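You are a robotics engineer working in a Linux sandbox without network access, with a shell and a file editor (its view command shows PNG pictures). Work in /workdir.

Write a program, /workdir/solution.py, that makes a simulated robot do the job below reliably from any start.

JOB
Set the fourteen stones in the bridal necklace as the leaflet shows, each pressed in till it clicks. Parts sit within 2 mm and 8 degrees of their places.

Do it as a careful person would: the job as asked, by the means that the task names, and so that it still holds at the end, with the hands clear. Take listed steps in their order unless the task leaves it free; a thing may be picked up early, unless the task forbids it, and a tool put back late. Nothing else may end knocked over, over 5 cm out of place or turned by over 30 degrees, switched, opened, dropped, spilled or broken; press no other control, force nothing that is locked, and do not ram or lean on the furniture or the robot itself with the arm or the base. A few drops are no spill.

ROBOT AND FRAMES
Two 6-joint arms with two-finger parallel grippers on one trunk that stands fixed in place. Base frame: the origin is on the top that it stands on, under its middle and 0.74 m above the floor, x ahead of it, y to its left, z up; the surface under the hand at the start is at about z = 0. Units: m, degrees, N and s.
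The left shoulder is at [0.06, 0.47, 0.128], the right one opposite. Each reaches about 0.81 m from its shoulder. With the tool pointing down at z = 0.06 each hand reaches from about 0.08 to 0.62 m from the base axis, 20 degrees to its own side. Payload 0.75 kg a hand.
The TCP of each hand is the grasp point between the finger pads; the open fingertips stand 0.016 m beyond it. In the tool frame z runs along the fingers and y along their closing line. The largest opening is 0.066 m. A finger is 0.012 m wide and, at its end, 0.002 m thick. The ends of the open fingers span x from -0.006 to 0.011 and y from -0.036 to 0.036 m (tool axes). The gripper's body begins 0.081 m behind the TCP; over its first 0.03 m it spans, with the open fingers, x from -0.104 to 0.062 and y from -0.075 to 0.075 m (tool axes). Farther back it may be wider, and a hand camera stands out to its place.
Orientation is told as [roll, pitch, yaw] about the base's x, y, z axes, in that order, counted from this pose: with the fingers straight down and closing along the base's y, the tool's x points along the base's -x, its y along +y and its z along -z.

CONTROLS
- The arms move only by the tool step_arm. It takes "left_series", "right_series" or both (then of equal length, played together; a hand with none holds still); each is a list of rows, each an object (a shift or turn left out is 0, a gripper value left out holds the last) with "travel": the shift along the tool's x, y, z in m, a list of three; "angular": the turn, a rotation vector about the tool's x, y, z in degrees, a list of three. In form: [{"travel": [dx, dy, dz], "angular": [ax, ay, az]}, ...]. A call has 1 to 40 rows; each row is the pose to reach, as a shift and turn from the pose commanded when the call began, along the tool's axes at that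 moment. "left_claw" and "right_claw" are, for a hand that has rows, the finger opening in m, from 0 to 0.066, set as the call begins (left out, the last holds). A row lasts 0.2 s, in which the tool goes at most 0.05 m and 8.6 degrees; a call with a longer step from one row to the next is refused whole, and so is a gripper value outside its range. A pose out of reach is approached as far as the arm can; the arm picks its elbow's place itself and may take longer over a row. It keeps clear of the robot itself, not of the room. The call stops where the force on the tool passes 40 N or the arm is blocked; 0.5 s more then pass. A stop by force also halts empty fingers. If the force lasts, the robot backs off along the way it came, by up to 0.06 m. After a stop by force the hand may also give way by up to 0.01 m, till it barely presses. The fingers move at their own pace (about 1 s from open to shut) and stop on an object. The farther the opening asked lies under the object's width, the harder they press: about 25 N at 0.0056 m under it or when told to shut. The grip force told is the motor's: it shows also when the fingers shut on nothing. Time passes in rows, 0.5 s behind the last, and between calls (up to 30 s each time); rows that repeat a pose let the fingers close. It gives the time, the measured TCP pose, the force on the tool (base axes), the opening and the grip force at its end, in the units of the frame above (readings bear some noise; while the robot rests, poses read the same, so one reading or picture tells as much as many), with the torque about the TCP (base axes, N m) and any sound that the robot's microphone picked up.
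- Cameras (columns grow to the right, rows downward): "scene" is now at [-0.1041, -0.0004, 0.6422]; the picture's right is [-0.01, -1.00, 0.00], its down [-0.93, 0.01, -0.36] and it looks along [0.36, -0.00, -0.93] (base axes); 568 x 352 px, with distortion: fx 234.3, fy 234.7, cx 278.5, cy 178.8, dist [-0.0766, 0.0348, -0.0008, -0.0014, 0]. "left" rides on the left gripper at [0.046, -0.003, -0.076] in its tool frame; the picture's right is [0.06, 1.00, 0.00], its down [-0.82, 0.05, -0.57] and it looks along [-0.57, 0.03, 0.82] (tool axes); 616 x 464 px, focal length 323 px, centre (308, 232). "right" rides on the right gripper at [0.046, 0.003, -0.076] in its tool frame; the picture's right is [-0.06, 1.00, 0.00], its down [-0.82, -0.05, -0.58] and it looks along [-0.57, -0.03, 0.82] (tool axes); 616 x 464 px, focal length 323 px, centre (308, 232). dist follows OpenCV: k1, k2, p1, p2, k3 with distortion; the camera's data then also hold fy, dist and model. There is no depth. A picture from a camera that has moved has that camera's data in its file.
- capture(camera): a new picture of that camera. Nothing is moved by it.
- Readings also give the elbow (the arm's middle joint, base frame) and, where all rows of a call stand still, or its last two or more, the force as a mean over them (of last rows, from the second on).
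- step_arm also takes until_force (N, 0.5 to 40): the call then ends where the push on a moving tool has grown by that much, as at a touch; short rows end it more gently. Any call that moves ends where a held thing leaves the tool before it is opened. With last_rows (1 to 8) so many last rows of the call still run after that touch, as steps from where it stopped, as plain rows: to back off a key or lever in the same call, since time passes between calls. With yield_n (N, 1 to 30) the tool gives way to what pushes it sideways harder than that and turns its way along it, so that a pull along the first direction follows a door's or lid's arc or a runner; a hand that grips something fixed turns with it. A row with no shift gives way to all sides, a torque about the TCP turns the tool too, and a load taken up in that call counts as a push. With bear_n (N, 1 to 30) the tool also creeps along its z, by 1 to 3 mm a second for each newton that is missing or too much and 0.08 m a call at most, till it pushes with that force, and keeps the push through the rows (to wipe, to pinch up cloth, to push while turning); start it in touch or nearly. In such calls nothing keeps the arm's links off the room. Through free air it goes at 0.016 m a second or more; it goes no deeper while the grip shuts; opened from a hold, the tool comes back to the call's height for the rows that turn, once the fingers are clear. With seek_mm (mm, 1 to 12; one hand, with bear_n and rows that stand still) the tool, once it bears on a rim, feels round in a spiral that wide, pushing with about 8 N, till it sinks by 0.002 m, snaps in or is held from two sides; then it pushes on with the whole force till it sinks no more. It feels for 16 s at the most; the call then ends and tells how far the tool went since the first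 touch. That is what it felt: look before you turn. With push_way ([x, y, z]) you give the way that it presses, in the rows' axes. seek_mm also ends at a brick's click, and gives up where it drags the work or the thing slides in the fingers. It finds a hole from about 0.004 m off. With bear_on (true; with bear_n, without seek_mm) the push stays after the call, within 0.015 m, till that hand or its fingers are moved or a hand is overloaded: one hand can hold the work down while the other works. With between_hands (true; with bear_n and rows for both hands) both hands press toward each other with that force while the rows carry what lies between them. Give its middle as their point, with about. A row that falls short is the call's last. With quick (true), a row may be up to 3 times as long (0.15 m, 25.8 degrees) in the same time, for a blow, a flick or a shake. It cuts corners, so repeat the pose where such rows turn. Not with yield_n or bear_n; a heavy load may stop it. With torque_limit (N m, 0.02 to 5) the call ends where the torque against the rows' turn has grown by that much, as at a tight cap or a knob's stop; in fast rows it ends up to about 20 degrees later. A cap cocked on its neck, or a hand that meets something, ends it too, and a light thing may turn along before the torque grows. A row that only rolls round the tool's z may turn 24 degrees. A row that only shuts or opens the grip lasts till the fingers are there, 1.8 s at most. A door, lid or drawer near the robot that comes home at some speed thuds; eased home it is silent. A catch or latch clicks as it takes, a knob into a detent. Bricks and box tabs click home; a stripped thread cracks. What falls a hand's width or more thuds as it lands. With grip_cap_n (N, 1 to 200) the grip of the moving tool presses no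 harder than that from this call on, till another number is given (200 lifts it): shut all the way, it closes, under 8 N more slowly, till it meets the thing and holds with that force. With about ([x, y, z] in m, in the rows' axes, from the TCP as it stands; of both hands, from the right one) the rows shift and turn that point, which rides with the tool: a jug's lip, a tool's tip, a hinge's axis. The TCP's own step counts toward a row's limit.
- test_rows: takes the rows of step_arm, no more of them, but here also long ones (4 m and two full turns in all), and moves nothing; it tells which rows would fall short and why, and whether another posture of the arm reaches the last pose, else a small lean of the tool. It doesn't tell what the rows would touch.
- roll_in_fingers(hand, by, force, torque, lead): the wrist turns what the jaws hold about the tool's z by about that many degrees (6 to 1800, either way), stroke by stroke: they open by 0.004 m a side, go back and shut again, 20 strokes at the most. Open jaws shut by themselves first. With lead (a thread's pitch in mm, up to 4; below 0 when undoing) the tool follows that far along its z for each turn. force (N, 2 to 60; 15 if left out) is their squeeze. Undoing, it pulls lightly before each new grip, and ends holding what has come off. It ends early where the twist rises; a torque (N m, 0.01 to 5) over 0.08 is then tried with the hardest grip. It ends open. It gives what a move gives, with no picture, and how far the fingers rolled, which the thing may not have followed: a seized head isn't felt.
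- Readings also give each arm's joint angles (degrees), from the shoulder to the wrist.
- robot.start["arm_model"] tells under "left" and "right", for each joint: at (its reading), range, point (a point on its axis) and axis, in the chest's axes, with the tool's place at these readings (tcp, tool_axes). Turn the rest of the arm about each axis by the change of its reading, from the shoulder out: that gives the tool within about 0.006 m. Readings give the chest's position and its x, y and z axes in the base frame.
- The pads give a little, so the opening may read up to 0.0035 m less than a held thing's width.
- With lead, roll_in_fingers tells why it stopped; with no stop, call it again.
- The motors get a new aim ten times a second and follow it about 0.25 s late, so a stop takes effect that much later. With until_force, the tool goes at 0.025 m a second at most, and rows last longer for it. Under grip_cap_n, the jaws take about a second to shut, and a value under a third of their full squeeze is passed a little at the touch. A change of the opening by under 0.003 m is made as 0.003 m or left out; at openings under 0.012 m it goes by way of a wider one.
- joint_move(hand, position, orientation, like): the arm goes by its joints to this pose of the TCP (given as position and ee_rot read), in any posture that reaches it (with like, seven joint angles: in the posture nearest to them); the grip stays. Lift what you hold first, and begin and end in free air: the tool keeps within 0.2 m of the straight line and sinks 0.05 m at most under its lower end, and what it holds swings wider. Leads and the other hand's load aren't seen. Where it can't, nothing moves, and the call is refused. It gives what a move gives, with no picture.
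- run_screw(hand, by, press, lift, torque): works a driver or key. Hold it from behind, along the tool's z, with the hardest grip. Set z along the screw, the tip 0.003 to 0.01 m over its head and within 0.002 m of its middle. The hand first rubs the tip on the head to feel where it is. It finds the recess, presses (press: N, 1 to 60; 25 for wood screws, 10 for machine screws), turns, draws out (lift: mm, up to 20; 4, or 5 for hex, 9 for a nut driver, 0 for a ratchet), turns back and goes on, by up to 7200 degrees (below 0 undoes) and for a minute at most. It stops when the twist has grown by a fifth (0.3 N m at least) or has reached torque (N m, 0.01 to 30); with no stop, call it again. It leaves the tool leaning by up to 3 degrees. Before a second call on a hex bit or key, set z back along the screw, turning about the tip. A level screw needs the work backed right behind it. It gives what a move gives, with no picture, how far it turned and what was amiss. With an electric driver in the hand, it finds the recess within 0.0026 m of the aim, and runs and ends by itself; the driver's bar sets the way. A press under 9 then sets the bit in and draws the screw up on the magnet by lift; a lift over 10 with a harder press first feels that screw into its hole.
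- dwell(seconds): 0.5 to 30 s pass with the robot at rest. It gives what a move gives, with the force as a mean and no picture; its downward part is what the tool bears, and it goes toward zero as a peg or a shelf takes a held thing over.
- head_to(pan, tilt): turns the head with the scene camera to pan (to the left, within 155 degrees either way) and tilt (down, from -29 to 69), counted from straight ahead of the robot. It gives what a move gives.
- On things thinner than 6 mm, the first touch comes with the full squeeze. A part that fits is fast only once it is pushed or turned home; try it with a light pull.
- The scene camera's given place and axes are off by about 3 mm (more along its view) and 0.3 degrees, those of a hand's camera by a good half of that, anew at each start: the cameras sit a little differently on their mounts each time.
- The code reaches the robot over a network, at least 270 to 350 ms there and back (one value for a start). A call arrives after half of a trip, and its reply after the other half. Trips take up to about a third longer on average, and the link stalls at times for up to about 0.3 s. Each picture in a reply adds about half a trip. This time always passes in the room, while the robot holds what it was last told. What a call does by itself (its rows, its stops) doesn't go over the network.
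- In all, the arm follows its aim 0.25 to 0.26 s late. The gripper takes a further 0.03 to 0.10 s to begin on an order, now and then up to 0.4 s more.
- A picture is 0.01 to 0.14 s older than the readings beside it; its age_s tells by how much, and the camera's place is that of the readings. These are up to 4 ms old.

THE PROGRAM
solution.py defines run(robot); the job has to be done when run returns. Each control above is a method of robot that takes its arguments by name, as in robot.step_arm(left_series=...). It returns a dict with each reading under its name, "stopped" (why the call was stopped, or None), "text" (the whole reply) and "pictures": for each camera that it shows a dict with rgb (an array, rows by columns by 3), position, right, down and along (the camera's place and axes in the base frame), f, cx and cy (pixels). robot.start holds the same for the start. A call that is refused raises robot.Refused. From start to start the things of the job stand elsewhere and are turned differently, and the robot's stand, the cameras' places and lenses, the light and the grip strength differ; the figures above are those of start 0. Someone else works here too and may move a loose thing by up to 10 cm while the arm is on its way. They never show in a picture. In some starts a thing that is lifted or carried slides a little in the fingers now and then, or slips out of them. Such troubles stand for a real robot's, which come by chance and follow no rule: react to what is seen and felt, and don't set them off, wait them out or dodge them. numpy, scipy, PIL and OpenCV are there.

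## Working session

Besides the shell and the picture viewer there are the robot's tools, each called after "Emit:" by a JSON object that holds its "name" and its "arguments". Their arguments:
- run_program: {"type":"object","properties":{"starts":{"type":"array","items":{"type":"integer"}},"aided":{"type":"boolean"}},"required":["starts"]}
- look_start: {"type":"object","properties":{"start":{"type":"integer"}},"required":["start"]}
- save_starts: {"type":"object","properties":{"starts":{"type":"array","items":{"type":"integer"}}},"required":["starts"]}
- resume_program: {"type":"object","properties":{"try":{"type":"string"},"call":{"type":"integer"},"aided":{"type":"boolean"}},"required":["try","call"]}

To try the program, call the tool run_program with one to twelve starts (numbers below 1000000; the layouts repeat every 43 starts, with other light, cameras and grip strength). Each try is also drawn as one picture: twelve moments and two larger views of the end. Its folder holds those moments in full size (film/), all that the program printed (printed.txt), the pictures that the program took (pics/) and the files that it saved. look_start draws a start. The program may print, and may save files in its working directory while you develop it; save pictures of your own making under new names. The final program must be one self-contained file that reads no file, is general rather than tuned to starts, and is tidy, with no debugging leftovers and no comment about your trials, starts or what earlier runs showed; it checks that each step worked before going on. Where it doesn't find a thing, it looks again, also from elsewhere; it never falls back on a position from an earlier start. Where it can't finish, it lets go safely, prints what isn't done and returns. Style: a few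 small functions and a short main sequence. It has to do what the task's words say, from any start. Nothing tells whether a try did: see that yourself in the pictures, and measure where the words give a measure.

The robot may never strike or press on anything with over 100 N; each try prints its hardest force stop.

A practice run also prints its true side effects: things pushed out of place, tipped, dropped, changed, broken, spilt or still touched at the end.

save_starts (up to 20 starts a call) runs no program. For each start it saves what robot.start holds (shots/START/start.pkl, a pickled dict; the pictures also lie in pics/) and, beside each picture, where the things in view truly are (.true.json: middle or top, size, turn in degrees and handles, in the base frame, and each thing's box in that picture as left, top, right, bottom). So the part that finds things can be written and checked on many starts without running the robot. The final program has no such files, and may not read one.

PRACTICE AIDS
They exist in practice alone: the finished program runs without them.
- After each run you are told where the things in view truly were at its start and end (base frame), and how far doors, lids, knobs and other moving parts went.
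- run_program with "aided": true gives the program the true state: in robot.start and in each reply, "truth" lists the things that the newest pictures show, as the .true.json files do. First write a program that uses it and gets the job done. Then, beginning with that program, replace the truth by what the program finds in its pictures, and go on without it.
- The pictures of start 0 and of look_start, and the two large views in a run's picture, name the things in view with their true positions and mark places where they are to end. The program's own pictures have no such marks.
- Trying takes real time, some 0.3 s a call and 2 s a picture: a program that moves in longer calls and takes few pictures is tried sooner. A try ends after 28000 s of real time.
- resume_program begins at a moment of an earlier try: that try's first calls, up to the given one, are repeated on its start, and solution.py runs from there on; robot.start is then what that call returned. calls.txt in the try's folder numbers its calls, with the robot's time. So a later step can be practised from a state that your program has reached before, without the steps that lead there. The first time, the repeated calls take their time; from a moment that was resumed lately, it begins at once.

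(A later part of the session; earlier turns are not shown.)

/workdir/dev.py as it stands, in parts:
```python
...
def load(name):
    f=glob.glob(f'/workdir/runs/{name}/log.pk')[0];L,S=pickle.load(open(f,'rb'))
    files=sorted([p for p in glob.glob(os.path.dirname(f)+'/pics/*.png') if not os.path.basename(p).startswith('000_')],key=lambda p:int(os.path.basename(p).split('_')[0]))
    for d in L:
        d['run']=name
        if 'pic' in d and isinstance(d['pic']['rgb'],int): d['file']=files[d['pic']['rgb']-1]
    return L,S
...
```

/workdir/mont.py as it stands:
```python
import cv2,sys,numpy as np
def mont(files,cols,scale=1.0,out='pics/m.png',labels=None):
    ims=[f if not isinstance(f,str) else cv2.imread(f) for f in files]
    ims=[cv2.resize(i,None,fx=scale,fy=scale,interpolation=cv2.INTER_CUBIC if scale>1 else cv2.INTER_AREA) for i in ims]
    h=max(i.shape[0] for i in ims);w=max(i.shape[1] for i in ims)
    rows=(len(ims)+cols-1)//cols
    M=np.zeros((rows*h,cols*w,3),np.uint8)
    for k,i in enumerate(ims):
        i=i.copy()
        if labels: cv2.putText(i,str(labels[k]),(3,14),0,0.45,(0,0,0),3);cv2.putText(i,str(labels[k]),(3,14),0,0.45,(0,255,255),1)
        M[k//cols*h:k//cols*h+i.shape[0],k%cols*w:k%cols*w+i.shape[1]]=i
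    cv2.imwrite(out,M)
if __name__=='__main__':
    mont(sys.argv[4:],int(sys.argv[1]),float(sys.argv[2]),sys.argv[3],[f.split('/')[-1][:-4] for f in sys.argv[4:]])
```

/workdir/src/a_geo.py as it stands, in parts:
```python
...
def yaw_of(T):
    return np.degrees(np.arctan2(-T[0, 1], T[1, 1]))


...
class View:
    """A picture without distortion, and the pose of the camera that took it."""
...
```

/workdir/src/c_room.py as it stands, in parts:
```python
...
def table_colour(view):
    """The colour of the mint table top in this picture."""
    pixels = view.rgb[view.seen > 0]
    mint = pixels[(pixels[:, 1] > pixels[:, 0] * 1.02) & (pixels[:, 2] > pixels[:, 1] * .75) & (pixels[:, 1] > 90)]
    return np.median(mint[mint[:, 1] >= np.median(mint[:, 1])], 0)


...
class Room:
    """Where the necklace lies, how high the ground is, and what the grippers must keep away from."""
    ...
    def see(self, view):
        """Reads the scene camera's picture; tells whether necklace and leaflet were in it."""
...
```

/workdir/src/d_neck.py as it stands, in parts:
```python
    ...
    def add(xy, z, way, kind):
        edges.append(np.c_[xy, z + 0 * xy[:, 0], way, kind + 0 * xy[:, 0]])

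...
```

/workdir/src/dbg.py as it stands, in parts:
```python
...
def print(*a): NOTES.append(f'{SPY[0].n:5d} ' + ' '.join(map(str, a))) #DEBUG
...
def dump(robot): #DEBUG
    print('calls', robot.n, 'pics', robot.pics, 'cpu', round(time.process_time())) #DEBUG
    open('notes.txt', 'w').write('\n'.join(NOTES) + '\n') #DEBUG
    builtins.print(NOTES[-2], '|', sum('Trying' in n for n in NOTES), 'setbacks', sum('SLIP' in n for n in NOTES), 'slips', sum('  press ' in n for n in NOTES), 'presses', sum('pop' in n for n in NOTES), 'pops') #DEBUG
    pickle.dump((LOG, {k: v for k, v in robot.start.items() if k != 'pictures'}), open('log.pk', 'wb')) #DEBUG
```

```bash
cd /workdir && cat src/b_arm.py && cat src/f_hand.py
```

```text
# ---------------------------------------------------------------- arms

JOINTS = [0, 1, 3, 4, 5, 6]
STIFFNESS = np.array([43, 265, 227, 10.35, 37.1, 10.4]) * 17.45  # N mm a degree
SWING = np.array([1.2, -1.5, 0, 1.5, 0, 1.5])  # takes up each joint's friction from one side
REACH = 558  # from the base, with the fingers down
# Points of the gripper, in the tool frame.
PINCH = np.array([2.5, 0, 13.5])
TIPS = box([-4, 9], [0], [17])
FINGER = np.array([[9, -1, 16], [-4, -1, 16], [-22, -1, -70], [10, 70, -70], [20, 50, -30], [14, 14, -15]])
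GRIPPER = np.r_[box([-26, 0, 31], [-42, -20, 0, 20, 42], [-44]),
                box([-25, 25], [-77, -50, -25, 0, 25, 50, 77], [-78, -102]),
                box([60], [-15, 0, 15], [-75, -100]),
                box([-113, -90, -65], [-30, 0, 30], [-104, -145]),
                box([-33, 33], [-33, 33], [-130, -170, -215])]


def tip_height(tool):
    return apply(tool, TIPS)[:, 2].min()


class Arm:
    """One arm, moved by joint angles. Its readings are off by `offset`, and it rests `lag` short of its command."""

    def __init__(self, robot, side, room):
        model, chest = robot.start['arm_model'][side], np.array(robot.start['chest position'])
        self.robot, self.side, self.room = robot, side, room
        self.zero, self.limits = np.array(model['at'])[JOINTS], np.array(model['range'])[JOINTS]
        self.points, self.axes = (np.array(model['point'])[JOINTS] + chest) * 1000, unit(np.array(model['axis'])[JOINTS])
        self.home = pose((model['tcp'] + chest) * 1000, Rotation.from_matrix(np.array(model['tool_axes']).T).as_matrix())
        self.base, self.sign = self.points[0, :2], np.sign(self.points[0, 1])
        self.offset, self.lag, self.clicked, self.whites = np.zeros(6), np.zeros(6), False, []
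        self.necklace = self.stone = self.held = None
        self.read(robot.start)
        self.command = self.q.copy()
        self.mount = inv(self.tool()) @ camera_pose(robot.start['pictures'][side])

    def kinematics(self, q):
        """The tool's pose, and its shift (mm) and turn (degrees) for a degree of each joint."""
        T, points, axes = np.eye(4), [], []
        for p, a, R in zip(self.points, self.axes, rot(self.axes * (q - self.zero)[:, None])):
            points.append(apply(T, p))
            axes.append(T[:3, :3] @ a)
            T = T @ pose(p - R @ p, R)
        T = T @ self.home
        return T, np.r_[np.radians(np.cross(axes, T[:3, 3] - points)).T, np.array(axes).T]

    def tool(self, q=None):
        return self.kinematics((self.q if q is None else q) + self.offset)[0]

    def distance(self, point):
        return norm(point[:2] - self.base)

    def joints_for(self, goal, start=None, damping=0):
        """Joint readings that put the tool at goal, or None."""
        if start is None:
            bearing = np.degrees(np.arctan2(*(goal[:2, 3] - self.base)[::-1]))
            start = np.array([-self.sign * bearing, 20, 70, 0, 85, wrapped(self.sign * (yaw_of(goal) - bearing))])
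        q = start.copy()
        for _ in range(25):
            T, J = self.kinematics(q + self.offset)
            miss = np.r_[goal[:3, 3] - T[:3, 3], turn_of(goal @ inv(T))]
            step = np.linalg.solve(J.T @ J + (damping + 1e-3) * np.eye(6), J.T @ miss + damping * (start - q))
            q += step / max(1, abs(step).max() / 20)
            if abs(step).max() < 1e-3:
                inside = (q > self.limits[:, 0] + 4).all() and (q < self.limits[:, 1] - 4).all() and q[2] > 20
                return q if damping or inside and abs(miss).max() < .1 else None

    def clearance(self, q):
        """The least gap between the room and the gripper or the elbow."""
        turn, back = np.radians(q[0]), np.radians(-q[1])
        elbow = self.base[1] + self.sign * ((300 * np.sin(back) + 25) * np.sin(turn) + 60 * abs(np.cos(turn)))
        return min(self.room.clearance(self.tool(q)), elbow - self.room.side_wall + 10)

    def can_reach(self, goal):
        q = self.joints_for(goal) if self.room.clearance(goal) > 6 else None
        return q is not None and self.clearance(q) > 6

    def read(self, reply):
        get = lambda name: np.array(reply[f'{self.side}_{name}'])
        read = pose(get('position') * 1000, Rotation.from_euler('xyz', get('ee_rot'), degrees=True).as_matrix() @ DOWN)
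        self.q = self.joints_for(read, get('joint angles')[JOINTS] - self.offset, damping=3) + self.offset
        self.opening = get('opening') * 1000
        for sound in re.findall('snap|pop', str(reply.get('heard'))):
            self.clicked = sound == 'snap'
            if sound == 'pop':
                self.room.pops.append(apply(self.tool(), PINCH))

    def series(self, path):
        """The rows of one call for as much of the path as it can take."""
        back = inv(self.kinematics(self.command)[0])
        steps = itertools.takewhile(lambda D: norm(turn_of(D)) < 150, (back @ self.kinematics(q)[0] for q in path[:40]))
        return {self.side + '_series': [dict(travel=list(D[:3, 3] / 1000), angular=list(turn_of(D))) for D in steps]}

    def allows(self, path):
        """Whether the robot's own body is out of the way."""
        return 'every row is in reach' in self.robot.test_rows(**self.series(path))['text']

    def play(self, corners, opening=None, tested=False):
        """Commands these joint angles in turn; tells whether the robot allowed it."""
        path, claw = [], {} if opening is None else {self.side + '_claw': opening / 1000}
        for a, b in zip([self.command] + corners, corners):
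            A, B = self.kinematics(a)[0], self.kinematics(b)[0]
            rows = int(max(norm(A[:3, 3] - B[:3, 3]) / 35, norm(turn_of(A @ inv(B))) / 7.5, abs(a - b).max() / 8)) + 1
            path += list(np.linspace(a, b, rows + 1)[1:])
        while path:
            if tested and not self.allows(path):
                return False
            series = self.series(path)
            rows = len(series[self.side + '_series'])
            reply = self.robot.step_arm(**series, **claw)
            self.read(reply)
            self.command, path = path[rows - 1], path[rows:]
            if reply['stopped'] or 'out of reach' in reply['text']:
                self.command = self.q + self.lag * ('now the measured one' not in reply['text'])
                raise Setback(f'the {self.side} arm was stopped')
        return True

    def leg(self, a, b, curved):
        """Joint angles from a to b that keep the TCP on a straight line, or on a curve at the line's height."""
        A, B = self.tool(a), self.tool(b)
        path = []
        for s in np.linspace(0, 1, int(max(norm(A[:3, 3] - B[:3, 3]) / 33, abs(a - b).max() / 7)) + 2)[1:]:
            q = a + (b - a) * s
            T = self.tool(q)
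            T[2 * curved:3, 3] = (A + (B - A) * s)[2 * curved:3, 3]
            exact = self.joints_for(T, q)
            path.append(q if exact is None else exact)
        return path

    def withdraw(self):
        """Lifts the fingers clear of the table and the stones."""
        if tip_height(self.tool()) < 36:
            path = [self.joints_for(T, self.q, damping=.01) for T in (backed(self.tool(), 25), above(self.tool()))]
            self.play([q + self.lag for q in path])
        if abs(self.command - self.lag - self.q).max() > 10:
            self.command = self.q + self.lag

    def travel(self, goal, opening=None):
        """Goes to a pose in free air, by a detour if need be; tells whether there was a way."""
        if not self.can_reach(goal):
            return False
        self.withdraw()
        end = self.joints_for(goal)
        hub = self.joints_for(tool_pose([250, 220 * self.sign, max(goal[2, 3], 90)]))
        for curved, detour in itertools.product(range(2), range(4)):
            start = self.command - self.lag
            corners = ([], [np.r_[start[:5], end[5]]], [np.r_[end[:5], start[5]]],
                       [np.r_[hub[:5], start[5]], np.r_[hub[:5], end[5]]])[detour]
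            path = sum((self.leg(a, b, curved) for a, b in zip([start] + corners, corners + [end])), [])
            clear = min(map(self.clearance, path)) > min(3, self.clearance(start) - 4)
            if clear and self.play([q + self.lag for q in path], opening, tested=True):
                return True
        return False

    def approach(self, goal, opening=None):
        """Goes to just above a working pose; tells whether the arm can go on from there."""
        if not (all(map(self.can_reach, (goal, raised(goal, -5), backed(goal, 50)))) and self.travel(above(goal), opening)):
            return False
        low = self.joints_for(raised(goal, -5)) + self.lag
        return self.allows([self.command + SWING, low + SWING, low])

    def land(self, goal, rise=20, contact=False):
        """Comes down on a pose, always in the same way, so that the lag repeats and can be learned."""
        high, low = self.joints_for(backed(goal, rise), self.q), self.joints_for(goal, self.q)
        if high is None or low is None:
            raise Setback(f'the {self.side} arm cannot reach down')
        path = [high + SWING, high + SWING, high, high, *np.linspace(high, low, 5)[1:]]
        if self.tool()[2, 3] < self.tool(high)[2, 3] - 5:
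            path.insert(0, self.q + high - low + SWING * [0, 1, 0, 0, 0, 0])
        self.play([q + self.lag for q in path])
        T, J = self.kinematics(self.q + self.offset)
        sideways = np.linalg.solve(J, np.r_[goal[:2, 3] - T[:2, 3], 0, 0, 0, turn_of(goal @ inv(T))[2]])
        self.lag = np.clip(self.lag + (.6 * sideways if contact else (low - self.q) * [.9, .9, .9, .9, .5, .9]), -6, 6)

    def pushing(self):
        """The change of the command that makes the tool push down with one newton."""
        return -np.degrees(self.kinematics(self.q + self.offset)[1][2]) / STIFFNESS

    def touch(self, goal, rise=20):
        """Lands just over a pose and goes on down till something bears the tool."""
        self.land(raised(goal, 2), rise, contact=True)
        J = self.kinematics(self.q + self.offset)[1]
        step = np.clip(-5 * J[2] @ self.pushing(), 2.5, 6)
        while self.tool()[2, 3] > goal[2, 3] - 14:
            height = self.tool()[2, 3]
            self.play([self.command + np.linalg.solve(J, [0, 0, -step, 0, 0, 0])])
            if height - self.tool()[2, 3] < step * .45:
                return
        raise Setback('no ground was felt')

    def press(self, forces):
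        """Pushes straight down with these forces in turn till a click is heard, and eases off."""
        for force in forces:
            if not self.clicked:
                self.push(force)
                log('press', self, f=force) #DEBUG
        self.push(0)

    def push(self, force):
        self.play([*np.linspace(self.command, self.q + self.lag + self.pushing() * force, 4)[[1, 2, 3, 3]]])

    def grip(self, opening):
        self.play([self.command], opening)

    def let_go(self):
        """Opens wide before rising: the hand drifts sideways as it starts up, and must not rub on the stone."""
        self.stone = None
        self.grip(self.opening + 17)
        self.withdraw()

    def look(self):
        view = View(self.robot.capture(camera=self.side)['pictures'][self.side], self.tool() @ self.mount)
        for side in (-1, 1):
            outline = view.project((FINGER + [0, self.opening / 2, 0]) * [1, side, 1], self.mount)
            cv2.fillConvexPoly(view.seen, cv2.convexHull(np.int32(outline)), 0)
        if self.tool()[2, 3] > 180 or not self.whites:
            self.whites.append(table_colour(view))
        view.white = np.median(self.whites, 0)
        return view

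    def look_at(self, target, ahead, yaw, lean=0):
        """A view with the target at a point ahead of the tool, from near this yaw and lean; None if there is no way."""
        options = box(range(-180, 180, 15), [lean, 0, 15, -15, 30, -30], [0])
        for turn, leaning, _ in sorted(options, key=lambda o: abs(o[0]) + 2 * abs(o[1] - lean)):
            if self.travel(tool_pose(target, yaw + turn, leaning) @ pose(-np.array(ahead)), 66):
                return self.look()

    def park(self):
        """Goes out of the other arm's way; tells whether it got there."""
        goals = [tool_pose([x, y * self.sign, z]) for x, y, z in ((310, 410, 200), (370, 400, 240), (270, 380, 150))]
        return any(norm((self.tool() - goal)[:3, 3]) < 30 or self.travel(goal, 66) for goal in goals)


# ---------------------------------------------------------------- handling stones

ON_RIM, IN_SEAT, CLICKED = 24, 22, 20  # heights of a stone's middle
LEANS = (0, 15, -15, 30, -30, 38, -45)
RANDOM = np.random.default_rng(0)


def inspect(arm, stone, room):
    """The stone as seen from close by, from several sides if need be; None if it is not there."""
    yaw, sightings = yaw_of(arm.tool()), []
    for tried, (turn, lean) in enumerate(((0, 0), (180, -30), (90, -30), (-90, -30), (0, -30))):
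        view = arm.look_at(stone.place, [2.5, 0, 75], yaw + turn, lean)
        spots = [spot for spot in find_spots(view, room) if norm(spot - stone.place) < 18] if view else []
        if spots:
            sightings.append(Stone(view, min(spots, key=lambda spot: norm(spot - stone.place)), room))
            log('inspect', arm, view=view, stone=sightings[-1]) #DEBUG
            if sum(seen.sure for seen in sightings) > stone.on_gold:
                return sightings[-1]
        elif tried and not sightings:
            break
    sightings = [seen for seen in sightings if seen.quality > .55 and not seen.on_gold]
    return max(sightings, key=lambda seen: seen.quality * (10 + seen.crown_seen)) if len(sightings) > 1 else None


def grasp_at(stone, yaw, lean, gap):
    """The tool round the stone's collet, with the fingertips this far above the ground."""
    tool = tool_pose(apply(stone.T, stone.kind.waist), yaw, lean) @ pose(-PINCH)
    return raised(tool, stone.level + gap - tip_height(tool))


def finger_room(stone, yaw, width, room):
    """How much of the ground under the open fingers is taken up by something else, or is higher."""
    sides = np.outer([-1, 1], width / 2 + np.array([3, 6, 9, 12])).ravel()
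    X = apply(pose([*stone.place[:2], stone.level], rot([0, 0, yaw])), box([-7, 0, 7], sides, [0]))
    patch = stone.patch
    behind = sample(np.float32(patch.outline(stone.kind, stone.T, 1)), (patch.view.project(X) - patch.corner)[None])[0]
    taken = patch.at(X)[:, 1 + (stone.level > 0) + stone.on_gold:].sum(1) * (1 - behind)
    return taken.mean() + .4 * (room.level(X, 2)[0] > stone.level + 4).any()


def grasps(arm, stone, for_setting, whim):
    """Ways to take the stone, best first: yaw, lean, width, and whether it can go straight into a seat so."""
    level = tilt_of(stone.T) < 1 and (stone.on_even_ground or stone.level == PAD_TOP)
    side = stone.T[:3, 0] if abs(stone.T[2, 0]) < abs(stone.T[2, 1]) else stone.T[:3, 1]
    yaws = np.degrees(np.arctan2(side[1], side[0])) + np.arange(0, 360, 15)
    widths = np.ptp(apply(stone.T, stone.kind.body)[:, :2] @ polar(1, 90 - yaws).T, axis=0)
    options = []
    for yaw, width in zip(yaws, widths):
        askew = (width - widths.min()) * (tilt_of(stone.T) < 45 or tilt_of(stone.T) > 160)
        cost = 40 * finger_room(stone, yaw, width, arm.room) + askew + abs(wrapped(yaw - yaw_of(arm.tool()))) / 200
        cost += whim * RANDOM.random()
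        for lean in LEANS:
            held = inv(tool_pose([0, 0, 0], yaw, lean)) @ stone.T
            tilt_left = min(tilt_of(tool_pose([0, 0, 0], 0, other) @ held) for other in LEANS)
            fit = for_setting and level and lean == 0 and askew < .15
            options.append((cost + .1 * abs(lean) + .2 * tilt_left - 3 * fit, yaw, lean, width, fit))
    return [option[1:] for option in sorted(options)]


def pick(arm, stone, for_setting, whim):
    """Takes the stone; tells whether it is held so that it can go into a seat."""
    for yaw, lean, width, fit in grasps(arm, stone, for_setting, whim):
        if arm.approach(grasp_at(stone, yaw, lean, 0), width + 17):
            break
    else:
        raise Setback(f'the {stone.kind.name} is out of reach')
    rise = (np.ptp(apply(stone.T, stone.kind.body)[:, 2]) + 8) / np.cos(np.radians(lean))
    turn = yaw - yaw_of(stone.T)
    aim = lambda gap: grasp_at(stone, yaw_of(stone.T) + turn if fit and len(stone.kind.turns) < 5 else yaw, lean, gap)
    arm.land(backed(aim(0), rise))
    view = arm.look()
    stone.follow(view, stone.level)
    log('hover', arm, view=view, stone=stone, fit=fit, lean=lean) #DEBUG
    crown_seen, on_pad = stone.crown_seen > 35, stone.level == PAD_TOP
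    arm.touch(aim(0), rise)
    level0 = stone.level #DEBUG
    step = tip_height(arm.tool()) - stone.level
    if step > 9:
        raise Setback('a finger came down on something')
    view = arm.look()
    stone.follow(view, tip_height(arm.tool()))
    log('tap', arm, view=view, stone=stone, dz=stone.level - level0) #DEBUG
    fit = fit and crown_seen and (step < 3.5 or on_pad)
    grasp = aim(5.2 if fit or not (lean or whim or step > 3.5) else 2)
    for _ in range(3):
        arm.land(grasp, rise)
        tool = arm.tool()
        if norm(apply(inv(grasp), tool[:3, 3]) / [2.5, 4, 1]) < 1:
            break
    arm.grip(0)
    log('shut', arm, goal=grasp, before=tool, width=width) #DEBUG
    try:
        if arm.opening < 8:
            raise Setback(f'the fingers missed the {stone.kind.name}')
        arm.withdraw()
    except Setback:
        arm.let_go()
        raise
    arm.stone, arm.held = stone, pose(apply(inv(tool), stone.place) * [1, 0, 1], (inv(grasp) @ stone.T)[:3, :3])
    print(f'  pick {arm.side[0]} {stone.kind.name} at {stone.place.round()} tilt {tilt_of(stone.T):.0f} q {stone.quality:.2f} fit {int(fit)} lean {lean} dz {stone.level - level0:.1f} open {arm.opening - width:.1f} held {arm.held[:3, 3].round(1)}') if VERBOSE else 0 #DEBUG
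    return fit and abs(arm.opening + 1.2 - width) < 1.8


def set_down(arm, spots):
    """Stands the held stone on the first spot that suits, as upright as the wrist allows."""
    options = [(10 * rank + .2 * tilt_of(tool_pose(spot, yaw, lean) @ arm.held) + .1 * abs(lean)
                + abs(wrapped(yaw - yaw_of(arm.tool()))) / 200, rank, yaw, lean)
               for rank, spot in enumerate(spots) for yaw in range(0, 360, 15) for lean in LEANS]
    stone = arm.stone
    for _, rank, yaw, lean in sorted(options):
        goal = tool_pose(spots[rank], yaw, lean) @ pose(-arm.held[:3, 3])
        goal = raised(goal, spots[rank][2] - min(tip_height(goal), apply(goal @ arm.held, stone.kind.body)[:, 2].min()))
        if arm.approach(goal):
            arm.land(raised(goal, 12))
            arm.touch(goal)
            arm.push(0)
            stone.T, stone.on_gold = pose(spots[rank] + [0, 0, HALF_HEIGHT]), False
            log('down', arm, goal=goal) #DEBUG
            print(f'  down {arm.side} at {spots[rank].round()} lean {lean}') if VERBOSE else 0 #DEBUG
            arm.let_go()
            return
    raise Setback('there is no place to set the stone down')


def sight(arm, seat, necklace, height, spread):
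    """The necklace's pose, and how far the stone is off its seat; its middle is at this height, else where it is held."""
    view = arm.look()
    seen, count = track_necklace(view, necklace, [8, 6, 4, 3, 2], [spread, spread / 3])
    wider = track_necklace(view, necklace, [25, 20, 15, 10, 8, 6, 4, 3, 2], [8, 2.])
    necklace, count = wider if wider[1] > 1.3 * count + 5 else (seen, count)
    guess = arm.tool() @ arm.held if arm.stone else necklace @ pose(seat.place + [0, 0, height])
    patch = Patch(view, guess[:3, 3], at_seat=True)
    middle = apply(necklace, seat.place)[2] + height if height else guess[2, 3]
    ways = np.outer([1, 0], arm.tool()[:3, 0]) if arm.stone else np.eye(3)[:2]  # the fingers keep it between them
    T, score = patch.refine(seat.kind, guess, middle - HALF_HEIGHT, ways)
    held = inv(arm.tool()) @ T
    log('sight', arm, view=view, seen=necklace, count=count, wide=necklace is wider[0], T_stone=T, score=score, guess=guess, seat=seat.place, kind=seat.kind.name, clicked=arm.clicked, height=height) #DEBUG
    there = (1 - patch.chances[..., GOLD])[patch.outline(seat.kind, T)].sum() > 25 * patch.scale ** 2
    if count < 15 or arm.stone and not (there and 3 < held[2, 3] < 23):
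        raise Setback(f'the {seat.kind.name} or its seat is not to be seen')
    if arm.stone:
        arm.held = pose(held[:3, 3] * [1, 0, 1], (held if seat.kind in (OVAL, PEAR) else arm.held)[:3, :3])
    return necklace, norm((apply(inv(necklace), T[:3, 3]) - seat.place)[:2]) if there else np.inf


def lower_into(arm, seat):
    """Tries the held stone on its seat till it sinks in or clicks."""
    aim = lambda turn, shift: necklace @ pose(seat.place + shift, rot([0, 0, turn])) @ inv(arm.held)
    height = lambda: (arm.tool() @ arm.held)[2, 3]
    necklace = arm.necklace
    turns = sorted(seat.kind.turns, key=lambda turn: abs(wrapped(yaw_of(aim(turn, 0)) - yaw_of(arm.tool()))))
    turn = next((turn for turn in turns if arm.approach(aim(turn, [0, 0, IN_SEAT]))), None)
    if turn is None:
        raise Setback(f'the seat of the {seat.kind.name} is out of reach')
    arm.land(aim(turn, [0, 0, 42]))
    necklace, _ = sight(arm, seat, necklace, None, 3)
    sideways = (inv(necklace) @ aim(turn, 0))[:3, 1] * [1, 1, 0]
    for aside in np.array([4, 5, 7, 9]) * (1 if sideways @ seat.place > 0 else -1):  # to feel how high the rim is
        arm.touch(aim(turn, aside * sideways + [0, 0, ON_RIM]), rise=12)
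        if arm.clicked:
            return
        necklace, miss = sight(arm, seat, necklace, ON_RIM, 1)
        NOTE.append(f'{miss:.1f}') #DEBUG
        if miss > 2.2:
            break
    rim = height()
    for attempt in range(10):
        goal = aim(turn, [*RANDOM.normal(0, .1 * attempt, 2), 0])
        arm.land(raised(goal, rim - 4 - (goal @ arm.held)[2, 3]), rise=16, contact=True)
        if arm.clicked:
            return
        sunk = rim - height()
        necklace, miss = sight(arm, seat, necklace, ON_RIM - np.clip(sunk, 0, 2), .7)
        NOTE.append(f'{-sunk:.1f}/{miss:.1f}') #DEBUG
        if sunk > 1.2 and miss < 2.2:
            return
        rim = height() if miss > 2.2 else max(height(), rim)
    raise Setback(f'the {seat.kind.name} does not go into its seat')


def insert(arm, seat):
    """Puts the held stone into its seat, presses it as far as the grip allows, and lets go."""
    arm.clicked = False
    try:
        lower_into(arm, seat)
        arm.press([12, 18])
    except Setback:
        if not arm.clicked:  # a stone that has clicked must not be lifted again
            raise
    finally: print(f'  insert {arm.side[0]} {seat.kind.name} {seat.place[:2].round()}', *NOTE, arm.clicked); NOTE.clear() #DEBUG
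    seat.arm, seat.state = arm, FIRM if arm.clicked else LOOSE
    arm.let_go()
    seat.state = FIRM if arm.clicked else LOOSE


def press_home(arm, seat):
    """Presses on the stone in a seat with the shut fingertips till it clicks; tells whether it is in the seat."""
    aim = lambda yaw: tool_pose(apply(necklace, seat.place + [0, 0, IN_SEAT + HALF_HEIGHT]), yaw) @ pose(-TIPS.mean(0))
    necklace, arm.clicked = arm.necklace, False
    yaw = next((yaw for yaw in yaw_of(arm.tool()) + np.array([0, 45, -45, 90, -90, 180]) if arm.approach(aim(yaw), 32)), None)
    if yaw is None:
        raise Setback(f'the seat of the {seat.kind.name} is out of reach')
    arm.land(raised(aim(yaw), 12))
    necklace, miss = sight(arm, seat, necklace, IN_SEAT, 3)
    NOTE.append(f'{miss:.1f}') #DEBUG
    if miss < 3:
        arm.grip(0)
        for allowed in (2, 2, 3, 4):
            if not arm.clicked:
                arm.touch(aim(yaw), rise=12)
                NOTE.append(f'{(inv(aim(yaw)) @ arm.tool())[:3, 3].round(1)}') #DEBUG
                arm.press([12, 18, 24, 30] * int(norm((arm.tool() - aim(yaw))[:2, 3]) < allowed))
        arm.withdraw()
    print(f'  press {arm.side[0]} {seat.kind.name}', *NOTE, arm.clicked); NOTE.clear() #DEBUG
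    return miss < 2
```

```bash
cd /workdir && cat > survey.py <<'E'
import glob,cv2,numpy as np,re,sys,warnings
warnings.simplefilter('ignore')
from dev import *
rows=[];seen=set()
for d in sorted(glob.glob('shots/*'))+sorted(glob.glob('runs/*')):
    n=int(re.findall(r'\d+',d)[-1])
    if n in seen or not os.path.exists(d+'/pics/000_scene.png'): continue
    seen.add(n);r=[n]
    for c in('scene','left','right'):
        im=cv2.imread(f'{d}/pics/000_{c}.png')[...,::-1]
        class V: rgb=np.float32(im);seen=np.ones(im.shape[:2])
        r+=[*table_colour(V),(im>250).all(2).mean()*100]
    rows.append((d,r))
A=np.array([r for d,r in rows])
pickle.dump(rows,open('survey.pk','wb'))
print(len(A))
for k,c in enumerate(('scene','left','right')):
    g=A[:,2+4*k];o=np.argsort(g)
    print(c,'green pct',np.nanpercentile(g,[0,5,25,50,75,95,100]))
    for i in list(o[:3])+list(o[-5:]): print('   ',int(A[i,0]),A[i,1+4*k:5+4*k].round())
    print('  sat',[(int(a[0]),round(a[4+4*k])) for a in A if a[4+4*k]>8])
E
python survey.py
```

```text
139
scene green pct [146.  161.  173.5 184.  195.5 213.1 251. ]
    74 [132. 146. 132.   0.]
    13 [134. 154. 143.   0.]
    1015 [135. 155. 140.   0.]
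    50 [195. 218. 196.   0.]
    31 [191. 220. 204.   0.]
    104 [199. 222. 201.   0.]
    108 [193. 223. 214.   3.]
    168 [226. 251. 248.  68.]
  sat [(168, 68)]
left green pct [108.  153.  171.  180.  196.  215.1 255. ]
    99 [ 93. 108.  97.   0.]
    2 [125. 141. 128.   0.]
    38 [128. 144. 132.   0.]
    1024 [211. 218. 208.   0.]
    31 [193. 219. 203.   0.]
    22 [203. 219. 197.   0.]
    43 [221. 229. 221.   1.]
    101 [220. 255. 240.  10.]
  sat [(101, 10)]
right green pct [121.  140.9 160.5 177.  188.  209.  222. ]
    1040 [108. 121. 107.   0.]
    96 [107. 123. 113.   0.]
    1057 [111. 125. 108.   0.]
    1045 [187. 214. 194.   0.]
    13 [195. 214. 194.   2.]
    0 [193. 216. 195.   0.]
    21 [211. 220. 204.   0.]
    14 [200. 222. 211.   1.]
  sat []
```

```bash
cd /workdir && cat > s3.py <<'E'
import json,glob,numpy as np
from dev import *
out=[]
for n in range(43):
    th=json.load(open(f'shots/{n}/pics/000_scene.true.json'))
    th=th if isinstance(th,list) else th.get('things',th)
    if n==0: print([ (t['name']) for t in th]); print([t for t in th if 'leaf' in t['name'] or 'card' in t['name']])
    S=pickle.load(open(f'shots/{n}/start.pkl','rb'))
    R=Room([]);ok=R.see(View(S['pictures']['scene']))
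    if ok: out.append([n,*R.necklace[:2,3],*(R.leaflet-R.necklace)[:2,3],yaw_of(R.leaflet)])
    else: print('fail',n)
print(np.array(out).round())
E
python s3.py
```

```text
['green square stone', 'blue square stone', 'blue square stone', 'white pearl stone', 'white pearl stone', 'white pearl stone', 'white pearl stone', 'pink round stone', 'pink round stone', 'red oval stone', 'red oval stone', 'red oval stone', 'red oval stone', 'green pear stone', 'bridal necklace', 'leaflet']
[{'name': 'leaflet', 'centre': [0.541, -0.016, 0.133], 'size': [0.42, 0.193, 0.265], 'yaw': -89.0, 'tilt': 0, 'foot_top_z': [0.0, 0.265], 'box': [204, -2, 359, 98]}]
[[   0.  325.   23.  131.  -40.    1.]
 [   1.  376.  -26.  139.  -49.   -2.]
 [   2.  373.  -32.  137.   26.    6.]
 [   3.  375.  -30.  134. -115.    8.]
 [   4.  325.  -25.  153.   50.   -0.]
 [   5.  376.  -28.  133.   68.   -8.]
 [   6.  369.  -30.  134.  -32.    0.]
 [   7.  319.   20.  101.  -41.    6.]
 [   8.  378.  -28.  115. -121.    9.]
 [   9.  371.  -77.  145.   26.   -4.]
 [  10.  369.  -26.  134.  -54.   -5.]
 [  11.  368.  -29.   89.  -86.    0.]
 [  12.  321.   17.   93.   21.   -2.]
 [  13.  367.   22.  149.   23.   -1.]
 [  14.  370.  -30.  115.   22.   -6.]
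 [  15.  368.  -26.  124.  -38.   -2.]
 [  16.  317.   19.  109.   52.    7.]
 [  17.  376.  -74.  127.  -56.   -3.]
 [  18.  369.  -27.  137. -108.    3.]
 [  19.  376.  -31.  106.   60.    1.]
 [  20.  318.   21.  154.  -58.   -4.]
 [  21.  321.   17.  122.   -2.   -2.]
 [  22.  373.   16.  143.  -14.    9.]
 [  23.  377.  -83.   93. -101.   -4.]
 [  24.  319.   24.  146.  -30.   -6.]
 [  25.  373.  -30.  154.  -32.    3.]
 [  26.  324.   16.  138.   56.    5.]
 [  27.  326.  -26.  131.  -61.   -3.]
 [  28.  368.  -28.  154.  -41.   -6.]
 [  29.  374.   27.  106.    7.    5.]
 [  30.  375.  -31.  158.   33.    0.]
 [  31.  378.   20.  149.   -9.    5.]
 [  32.  375.  -31.  124.   42.   -7.]
 [  33.  319.   21.  137.  -45.    3.]
 [  34.  372.  -77.  112.   24.   -7.]
 [  35.  368.  -24.  148.   61.    0.]
 [  36.  371.   24.  140.  -52.   -1.]
 [  37.  320.  -76.  140.   71.   -4.]
 [  38.  370.  -33.  113.   54.   -1.]
 [  39.  369.  -28.  125. -116.   -2.]
 [  40.  324.  -28.  126.   -7.    3.]
 [  41.  373.   24.  139.  -15.   -3.]
 [  42.  325.   31.  154.   15.    3.]]
```

```bash
cd /workdir && for r in 024_start156 024_start169; do echo $r; grep -v -E "  (pick|down|insert|press) |cal |calls" runs/$r/notes.txt; cat runs/$r/printed.txt; done; cat src/dbg.py; cat build.sh
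```

```text
024_start156
  120 Trying again: the blue square is not where it was.
  160   gone blue square [248. 174.  12.] -0.8
  754 All fourteen stones are set.
  754 All fourteen stones are set. | 1 setbacks 0 slips 3 presses 0 pops
024_start169
  599 Trying again: the fingers missed the pearl.
  610 Trying again: the pearl is not where it was.
  862 All fourteen stones are set.
  862 All fourteen stones are set. | 2 setbacks 0 slips 0 presses 0 pops


import pickle, time, copy #DEBUG
np.set_printoptions(precision=2, suppress=True, linewidth=200) #DEBUG
LOG, VERBOSE = [], True #DEBUG
import builtins #DEBUG
NOTES, SPY, NOTE = [], [], [] #DEBUG
def print(*a): NOTES.append(f'{SPY[0].n:5d} ' + ' '.join(map(str, a))) #DEBUG
class Spy: #DEBUG
    def __init__(s, robot): s.robot, s.start, s.Refused, s.last, s.cap, s.n, s.pics = robot, robot.start, robot.Refused, robot.start, None, 0, 0; SPY.append(s) #DEBUG
    def __getattr__(s, name): #DEBUG
        def call(**kw): #DEBUG
            r = getattr(s.robot, name)(**kw); s.n += 1 #DEBUG
            if name == 'capture': s.cap = r; s.pics += 1 #DEBUG
            elif name != 'test_rows': s.last = r #DEBUG
            elif 'every row' not in r['text']: LOG.append(dict(tag='refused', n=s.n, text=r['text'])) #DEBUG
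            if r.get('stopped') or r.get('heard') and 'snap' not in str(r['heard']) or name == 'step_arm' and 'out of reach' in r['text']: print('   call', s.n, name, r['text'].split('\n')[-1][:150], r.get('heard') or '') #DEBUG
            if name == 'step_arm': side = 'left' if 'left_series' in kw else 'right'; LOG.append(dict(tag='step', n=s.n, side=side, p=np.array(r[side + '_position']) * 1000, rot=r[side + '_ee_rot'], F=r[side + '_ft_force'], o=r[side + '_opening'] * 1000, j=r[side + '_joint angles'], stopped=r['stopped'], text=r['text'].split('\n')[-1])) #DEBUG
            if r.get('heard'): LOG.append(dict(tag='heard', n=s.n, name=name, heard=r['heard'])) #DEBUG
            return r #DEBUG
        return call #DEBUG
def plain(s): return dict(kind=s.kind.name, T=s.T.copy(), level=s.level, quality=s.quality, crown_seen=s.crown_seen, sure=s.sure, even=s.on_even_ground, on_gold=s.on_gold) #DEBUG
def log(tag, arm, view=None, **kw): #DEBUG
    if 'stone' in kw: kw['stone'] = plain(kw['stone']) #DEBUG
    if 'stones' in kw: kw['stones'] = [plain(s) for s in kw['stones']] #DEBUG
    d = dict(tag=tag, side=arm.side, q=arm.q.copy(), command=arm.command.copy(), lag=arm.lag.copy(), offset=arm.offset.copy(), mount=arm.mount.copy(), tool=arm.tool(), opening=arm.opening, force=arm.robot.last[arm.side + '_ft_force'], n=arm.robot.n, time=arm.robot.last['time'], necklace=arm.necklace, held=arm.held, room=(arm.room.necklace, arm.room.leaflet), cpu=time.process_time(), **kw) #DEBUG
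    if view is not None: #DEBUG
        p = dict(next(iter(arm.robot.cap['pictures'].values()))); p['rgb'] = arm.robot.pics #DEBUG
        d.update(pic=p, T=view.T.copy(), white=view.white, truth=arm.robot.cap.get('truth')) #DEBUG
    LOG.append(d) #DEBUG
def dump(robot): #DEBUG
    print('calls', robot.n, 'pics', robot.pics, 'cpu', round(time.process_time())) #DEBUG
    open('notes.txt', 'w').write('\n'.join(NOTES) + '\n') #DEBUG
    builtins.print(NOTES[-2], '|', sum('Trying' in n for n in NOTES), 'setbacks', sum('SLIP' in n for n in NOTES), 'slips', sum('  press ' in n for n in NOTES), 'presses', sum('pop' in n for n in NOTES), 'pops') #DEBUG
    pickle.dump((LOG, {k: v for k, v in robot.start.items() if k != 'pictures'}), open('log.pk', 'wb')) #DEBUG
#!/bin/bash
cd /workdir/src
cat a_geo.py b_arm.py c_room.py d_neck.py e_stone.py f_hand.py dbg.py g_job.py > ../solution.py
[ "$1" = quiet ] && sed -i 's/LOG, VERBOSE = \[\], True/LOG, VERBOSE = [], False/' ../solution.py
python -c "import ast;ast.parse(open('/workdir/solution.py').read())" && wc -l ../solution.py
```

Emit:
{"name": "save_starts", "arguments": {"starts": [1060,1061,1062,1063,1064,1065,1066,1067,1068,1069,1070,1071,1072,1073,1074,1075,1076,1077,1078,1079]}}

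```text
shots/1060: start.pkl, pics/000_scene.true.json, pics/000_right.true.json, pics/000_left.true.json
shots/1061: start.pkl, pics/000_scene.true.json, pics/000_right.true.json, pics/000_left.true.json
shots/1062: start.pkl, pics/000_scene.true.json, pics/000_right.true.json, pics/000_left.true.json
shots/1063: start.pkl, pics/000_scene.true.json, pics/000_right.true.json, pics/000_left.true.json
shots/1064: start.pkl, pics/000_scene.true.json, pics/000_right.true.json, pics/000_left.true.json
shots/1065: start.pkl, pics/000_scene.true.json, pics/000_right.true.json, pics/000_left.true.json
shots/1066: start.pkl, pics/000_scene.true.json, pics/000_right.true.json, pics/000_left.true.json
shots/1067: start.pkl, pics/000_scene.true.json, pics/000_right.true.json, pics/000_left.true.json
shots/1068: start.pkl, pics/000_scene.true.json, pics/000_right.true.json, pics/000_left.true.json
shots/1069: start.pkl, pics/000_scene.true.json, pics/000_right.true.json, pics/000_left.true.json
shots/1070: start.pkl, pics/000_scene.true.json, pics/000_right.true.json, pics/000_left.true.json
shots/1071: start.pkl, pics/000_scene.true.json, pics/000_right.true.json, pics/000_left.true.json
shots/1072: start.pkl, pics/000_scene.true.json, pics/000_right.true.json, pics/000_left.true.json
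shots/1073: start.pkl, pics/000_scene.true.json, pics/000_right.true.json, pics/000_left.true.json
shots/1074: start.pkl, pics/000_scene.true.json, pics/000_right.true.json, pics/000_left.true.json
shots/1075: start.pkl, pics/000_scene.true.json, pics/000_right.true.json, pics/000_left.true.json
shots/1076: start.pkl, pics/000_scene.true.json, pics/000_right.true.json, pics/000_left.true.json
shots/1077: start.pkl, pics/000_scene.true.json, pics/000_right.true.json, pics/000_left.true.json
shots/1078: start.pkl, pics/000_scene.true.json, pics/000_right.true.json, pics/000_left.true.json
shots/1079: start.pkl, pics/000_scene.true.json, pics/000_right.true.json, pics/000_left.true.json
```

Emit:
{"name": "save_starts", "arguments": {"starts": [1080,1081,1082,1083,1084,1085,1086,1087,1088,1089,1090,1091,1092,1093,1094,1095,1096,1097,1098,1099]}}

```text
shots/1080: start.pkl, pics/000_scene.true.json, pics/000_right.true.json, pics/000_left.true.json
shots/1081: start.pkl, pics/000_scene.true.json, pics/000_right.true.json, pics/000_left.true.json
shots/1082: start.pkl, pics/000_scene.true.json, pics/000_right.true.json, pics/000_left.true.json
shots/1083: start.pkl, pics/000_scene.true.json, pics/000_right.true.json, pics/000_left.true.json
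shots/1084: start.pkl, pics/000_scene.true.json, pics/000_right.true.json, pics/000_left.true.json
shots/1085: start.pkl, pics/000_scene.true.json, pics/000_right.true.json, pics/000_left.true.json
shots/1086: start.pkl, pics/000_scene.true.json, pics/000_right.true.json, pics/000_left.true.json
shots/1087: start.pkl, pics/000_scene.true.json, pics/000_right.true.json, pics/000_left.true.json
shots/1088: start.pkl, pics/000_scene.true.json, pics/000_right.true.json, pics/000_left.true.json
shots/1089: start.pkl, pics/000_scene.true.json, pics/000_right.true.json, pics/000_left.true.json
shots/1090: start.pkl, pics/000_scene.true.json, pics/000_right.true.json, pics/000_left.true.json
shots/1091: start.pkl, pics/000_scene.true.json, pics/000_right.true.json, pics/000_left.true.json
shots/1092: start.pkl, pics/000_scene.true.json, pics/000_right.true.json, pics/000_left.true.json
shots/1093: start.pkl, pics/000_scene.true.json, pics/000_right.true.json, pics/000_left.true.json
shots/1094: start.pkl, pics/000_scene.true.json, pics/000_right.true.json, pics/000_left.true.json
shots/1095: start.pkl, pics/000_scene.true.json, pics/000_right.true.json, pics/000_left.true.json
shots/1096: start.pkl, pics/000_scene.true.json, pics/000_right.true.json, pics/000_left.true.json
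shots/1097: start.pkl, pics/000_scene.true.json, pics/000_right.true.json, pics/000_left.true.json
shots/1098: start.pkl, pics/000_scene.true.json, pics/000_right.true.json, pics/000_left.true.json
shots/1099: start.pkl, pics/000_scene.true.json, pics/000_right.true.json, pics/000_left.true.json
```

Emit:
{"name": "save_starts", "arguments": {"starts": [1100,1101,1102,1103,1104,1105,1106,1107,1108,1109,1110,1111,1112,1113,1114,1115,1116,1117,1118,1119]}}

```text
shots/1100: start.pkl, pics/000_scene.true.json, pics/000_right.true.json, pics/000_left.true.json
shots/1101: start.pkl, pics/000_scene.true.json, pics/000_right.true.json, pics/000_left.true.json
shots/1102: start.pkl, pics/000_scene.true.json, pics/000_right.true.json, pics/000_left.true.json
shots/1103: start.pkl, pics/000_scene.true.json, pics/000_right.true.json, pics/000_left.true.json
shots/1104: start.pkl, pics/000_scene.true.json, pics/000_right.true.json, pics/000_left.true.json
shots/1105: start.pkl, pics/000_scene.true.json, pics/000_right.true.json, pics/000_left.true.json
shots/1106: start.pkl, pics/000_scene.true.json, pics/000_right.true.json, pics/000_left.true.json
shots/1107: start.pkl, pics/000_scene.true.json, pics/000_right.true.json, pics/000_left.true.json
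shots/1108: start.pkl, pics/000_scene.true.json, pics/000_right.true.json, pics/000_left.true.json
shots/1109: start.pkl, pics/000_scene.true.json, pics/000_right.true.json, pics/000_left.true.json
shots/1110: start.pkl, pics/000_scene.true.json, pics/000_right.true.json, pics/000_left.true.json
shots/1111: start.pkl, pics/000_scene.true.json, pics/000_right.true.json, pics/000_left.true.json
shots/1112: start.pkl, pics/000_scene.true.json, pics/000_right.true.json, pics/000_left.true.json
shots/1113: start.pkl, pics/000_scene.true.json, pics/000_right.true.json, pics/000_left.true.json
shots/1114: start.pkl, pics/000_scene.true.json, pics/000_right.true.json, pics/000_left.true.json
shots/1115: start.pkl, pics/000_scene.true.json, pics/000_right.true.json, pics/000_left.true.json
shots/1116: start.pkl, pics/000_scene.true.json, pics/000_right.true.json, pics/000_left.true.json
shots/1117: start.pkl, pics/000_scene.true.json, pics/000_right.true.json, pics/000_left.true.json
shots/1118: start.pkl, pics/000_scene.true.json, pics/000_right.true.json, pics/000_left.true.json
shots/1119: start.pkl, pics/000_scene.true.json, pics/000_right.true.json, pics/000_left.true.json
```

Emit:
{"name": "save_starts", "arguments": {"starts": [1120,1121,1122,1123,1124,1125,1126,1127,1128,1129,1130,1131,1132,1133,1134,1135,1136,1137,1138,1139]}}

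```text
shots/1120: start.pkl, pics/000_scene.true.json, pics/000_right.true.json, pics/000_left.true.json
shots/1121: start.pkl, pics/000_scene.true.json, pics/000_right.true.json, pics/000_left.true.json
shots/1122: start.pkl, pics/000_scene.true.json, pics/000_right.true.json, pics/000_left.true.json
shots/1123: start.pkl, pics/000_scene.true.json, pics/000_right.true.json, pics/000_left.true.json
shots/1124: start.pkl, pics/000_scene.true.json, pics/000_right.true.json, pics/000_left.true.json
shots/1125: start.pkl, pics/000_scene.true.json, pics/000_right.true.json, pics/000_left.true.json
shots/1126: start.pkl, pics/000_scene.true.json, pics/000_right.true.json, pics/000_left.true.json
shots/1127: start.pkl, pics/000_scene.true.json, pics/000_right.true.json, pics/000_left.true.json
shots/1128: start.pkl, pics/000_scene.true.json, pics/000_right.true.json, pics/000_left.true.json
shots/1129: start.pkl, pics/000_scene.true.json, pics/000_right.true.json, pics/000_left.true.json
shots/1130: start.pkl, pics/000_scene.true.json, pics/000_right.true.json, pics/000_left.true.json
shots/1131: start.pkl, pics/000_scene.true.json, pics/000_right.true.json, pics/000_left.true.json
shots/1132: start.pkl, pics/000_scene.true.json, pics/000_right.true.json, pics/000_left.true.json
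shots/1133: start.pkl, pics/000_scene.true.json, pics/000_right.true.json, pics/000_left.true.json
shots/1134: start.pkl, pics/000_scene.true.json, pics/000_right.true.json, pics/000_left.true.json
shots/1135: start.pkl, pics/000_scene.true.json, pics/000_right.true.json, pics/000_left.true.json
shots/1136: start.pkl, pics/000_scene.true.json, pics/000_right.true.json, pics/000_left.true.json
shots/1137: start.pkl, pics/000_scene.true.json, pics/000_right.true.json, pics/000_left.true.json
shots/1138: start.pkl, pics/000_scene.true.json, pics/000_right.true.json, pics/000_left.true.json
shots/1139: start.pkl, pics/000_scene.true.json, pics/000_right.true.json, pics/000_left.true.json
```

Emit:
{"name": "save_starts", "arguments": {"starts": [1140,1141,1142,1143,1144,1145,1146,1147,1148,1149,1150,1151,1152,1153,1154,1155,1156,1157,1158,1159]}}

```text
shots/1140: start.pkl, pics/000_scene.true.json, pics/000_right.true.json, pics/000_left.true.json
shots/1141: start.pkl, pics/000_scene.true.json, pics/000_right.true.json, pics/000_left.true.json
shots/1142: start.pkl, pics/000_scene.true.json, pics/000_right.true.json, pics/000_left.true.json
shots/1143: start.pkl, pics/000_scene.true.json, pics/000_right.true.json, pics/000_left.true.json
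shots/1144: start.pkl, pics/000_scene.true.json, pics/000_right.true.json, pics/000_left.true.json
shots/1145: start.pkl, pics/000_scene.true.json, pics/000_right.true.json, pics/000_left.true.json
shots/1146: start.pkl, pics/000_scene.true.json, pics/000_right.true.json, pics/000_left.true.json
shots/1147: start.pkl, pics/000_scene.true.json, pics/000_right.true.json, pics/000_left.true.json
shots/1148: start.pkl, pics/000_scene.true.json, pics/000_right.true.json, pics/000_left.true.json
shots/1149: start.pkl, pics/000_scene.true.json, pics/000_right.true.json, pics/000_left.true.json
shots/1150: start.pkl, pics/000_scene.true.json, pics/000_right.true.json, pics/000_left.true.json
shots/1151: start.pkl, pics/000_scene.true.json, pics/000_right.true.json, pics/000_left.true.json
shots/1152: start.pkl, pics/000_scene.true.json, pics/000_right.true.json, pics/000_left.true.json
shots/1153: start.pkl, pics/000_scene.true.json, pics/000_right.true.json, pics/000_left.true.json
shots/1154: start.pkl, pics/000_scene.true.json, pics/000_right.true.json, pics/000_left.true.json
shots/1155: start.pkl, pics/000_scene.true.json, pics/000_right.true.json, pics/000_left.true.json
shots/1156: start.pkl, pics/000_scene.true.json, pics/000_right.true.json, pics/000_left.true.json
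shots/1157: start.pkl, pics/000_scene.true.json, pics/000_right.true.json, pics/000_left.true.json
shots/1158: start.pkl, pics/000_scene.true.json, pics/000_right.true.json, pics/000_left.true.json
shots/1159: start.pkl, pics/000_scene.true.json, pics/000_right.true.json, pics/000_left.true.json
```

```bash
cd /workdir && python survey.py
```

```text
239
scene green pct [146.  161.  173.  182.  194.  212.1 251. ]
    74 [132. 146. 132.   0.]
    1099 [130. 153. 140.   0.]
    13 [134. 154. 143.   0.]
    1091 [196. 221. 203.   0.]
    104 [199. 222. 201.   0.]
    108 [193. 223. 214.   3.]
    1132 [212. 230. 209.   0.]
    168 [226. 251. 248.  68.]
  sat [(168, 68)]
left green pct [108. 154. 171. 182. 197. 216. 255.]
    99 [ 93. 108.  97.   0.]
    1073 [114. 134. 129.   0.]
    2 [125. 141. 128.   0.]
    1131 [218. 227. 221.   0.]
    43 [221. 229. 221.   1.]
    1114 [211. 235. 213.   0.]
    1100 [226. 235. 224.   0.]
    101 [220. 255. 240.  10.]
  sat [(101, 10)]
right green pct [121.  140.9 162.  175.  188.5 211.2 232. ]
    1040 [108. 121. 107.   0.]
    1060 [111. 122. 104.   0.]
    96 [107. 123. 113.   0.]
    1120 [195. 220. 210.   0.]
    21 [211. 220. 204.   0.]
    14 [200. 222. 211.   1.]
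    1072 [207. 232. 212.   1.]
    1076 [208. 232. 204.   4.]
  sat []
```

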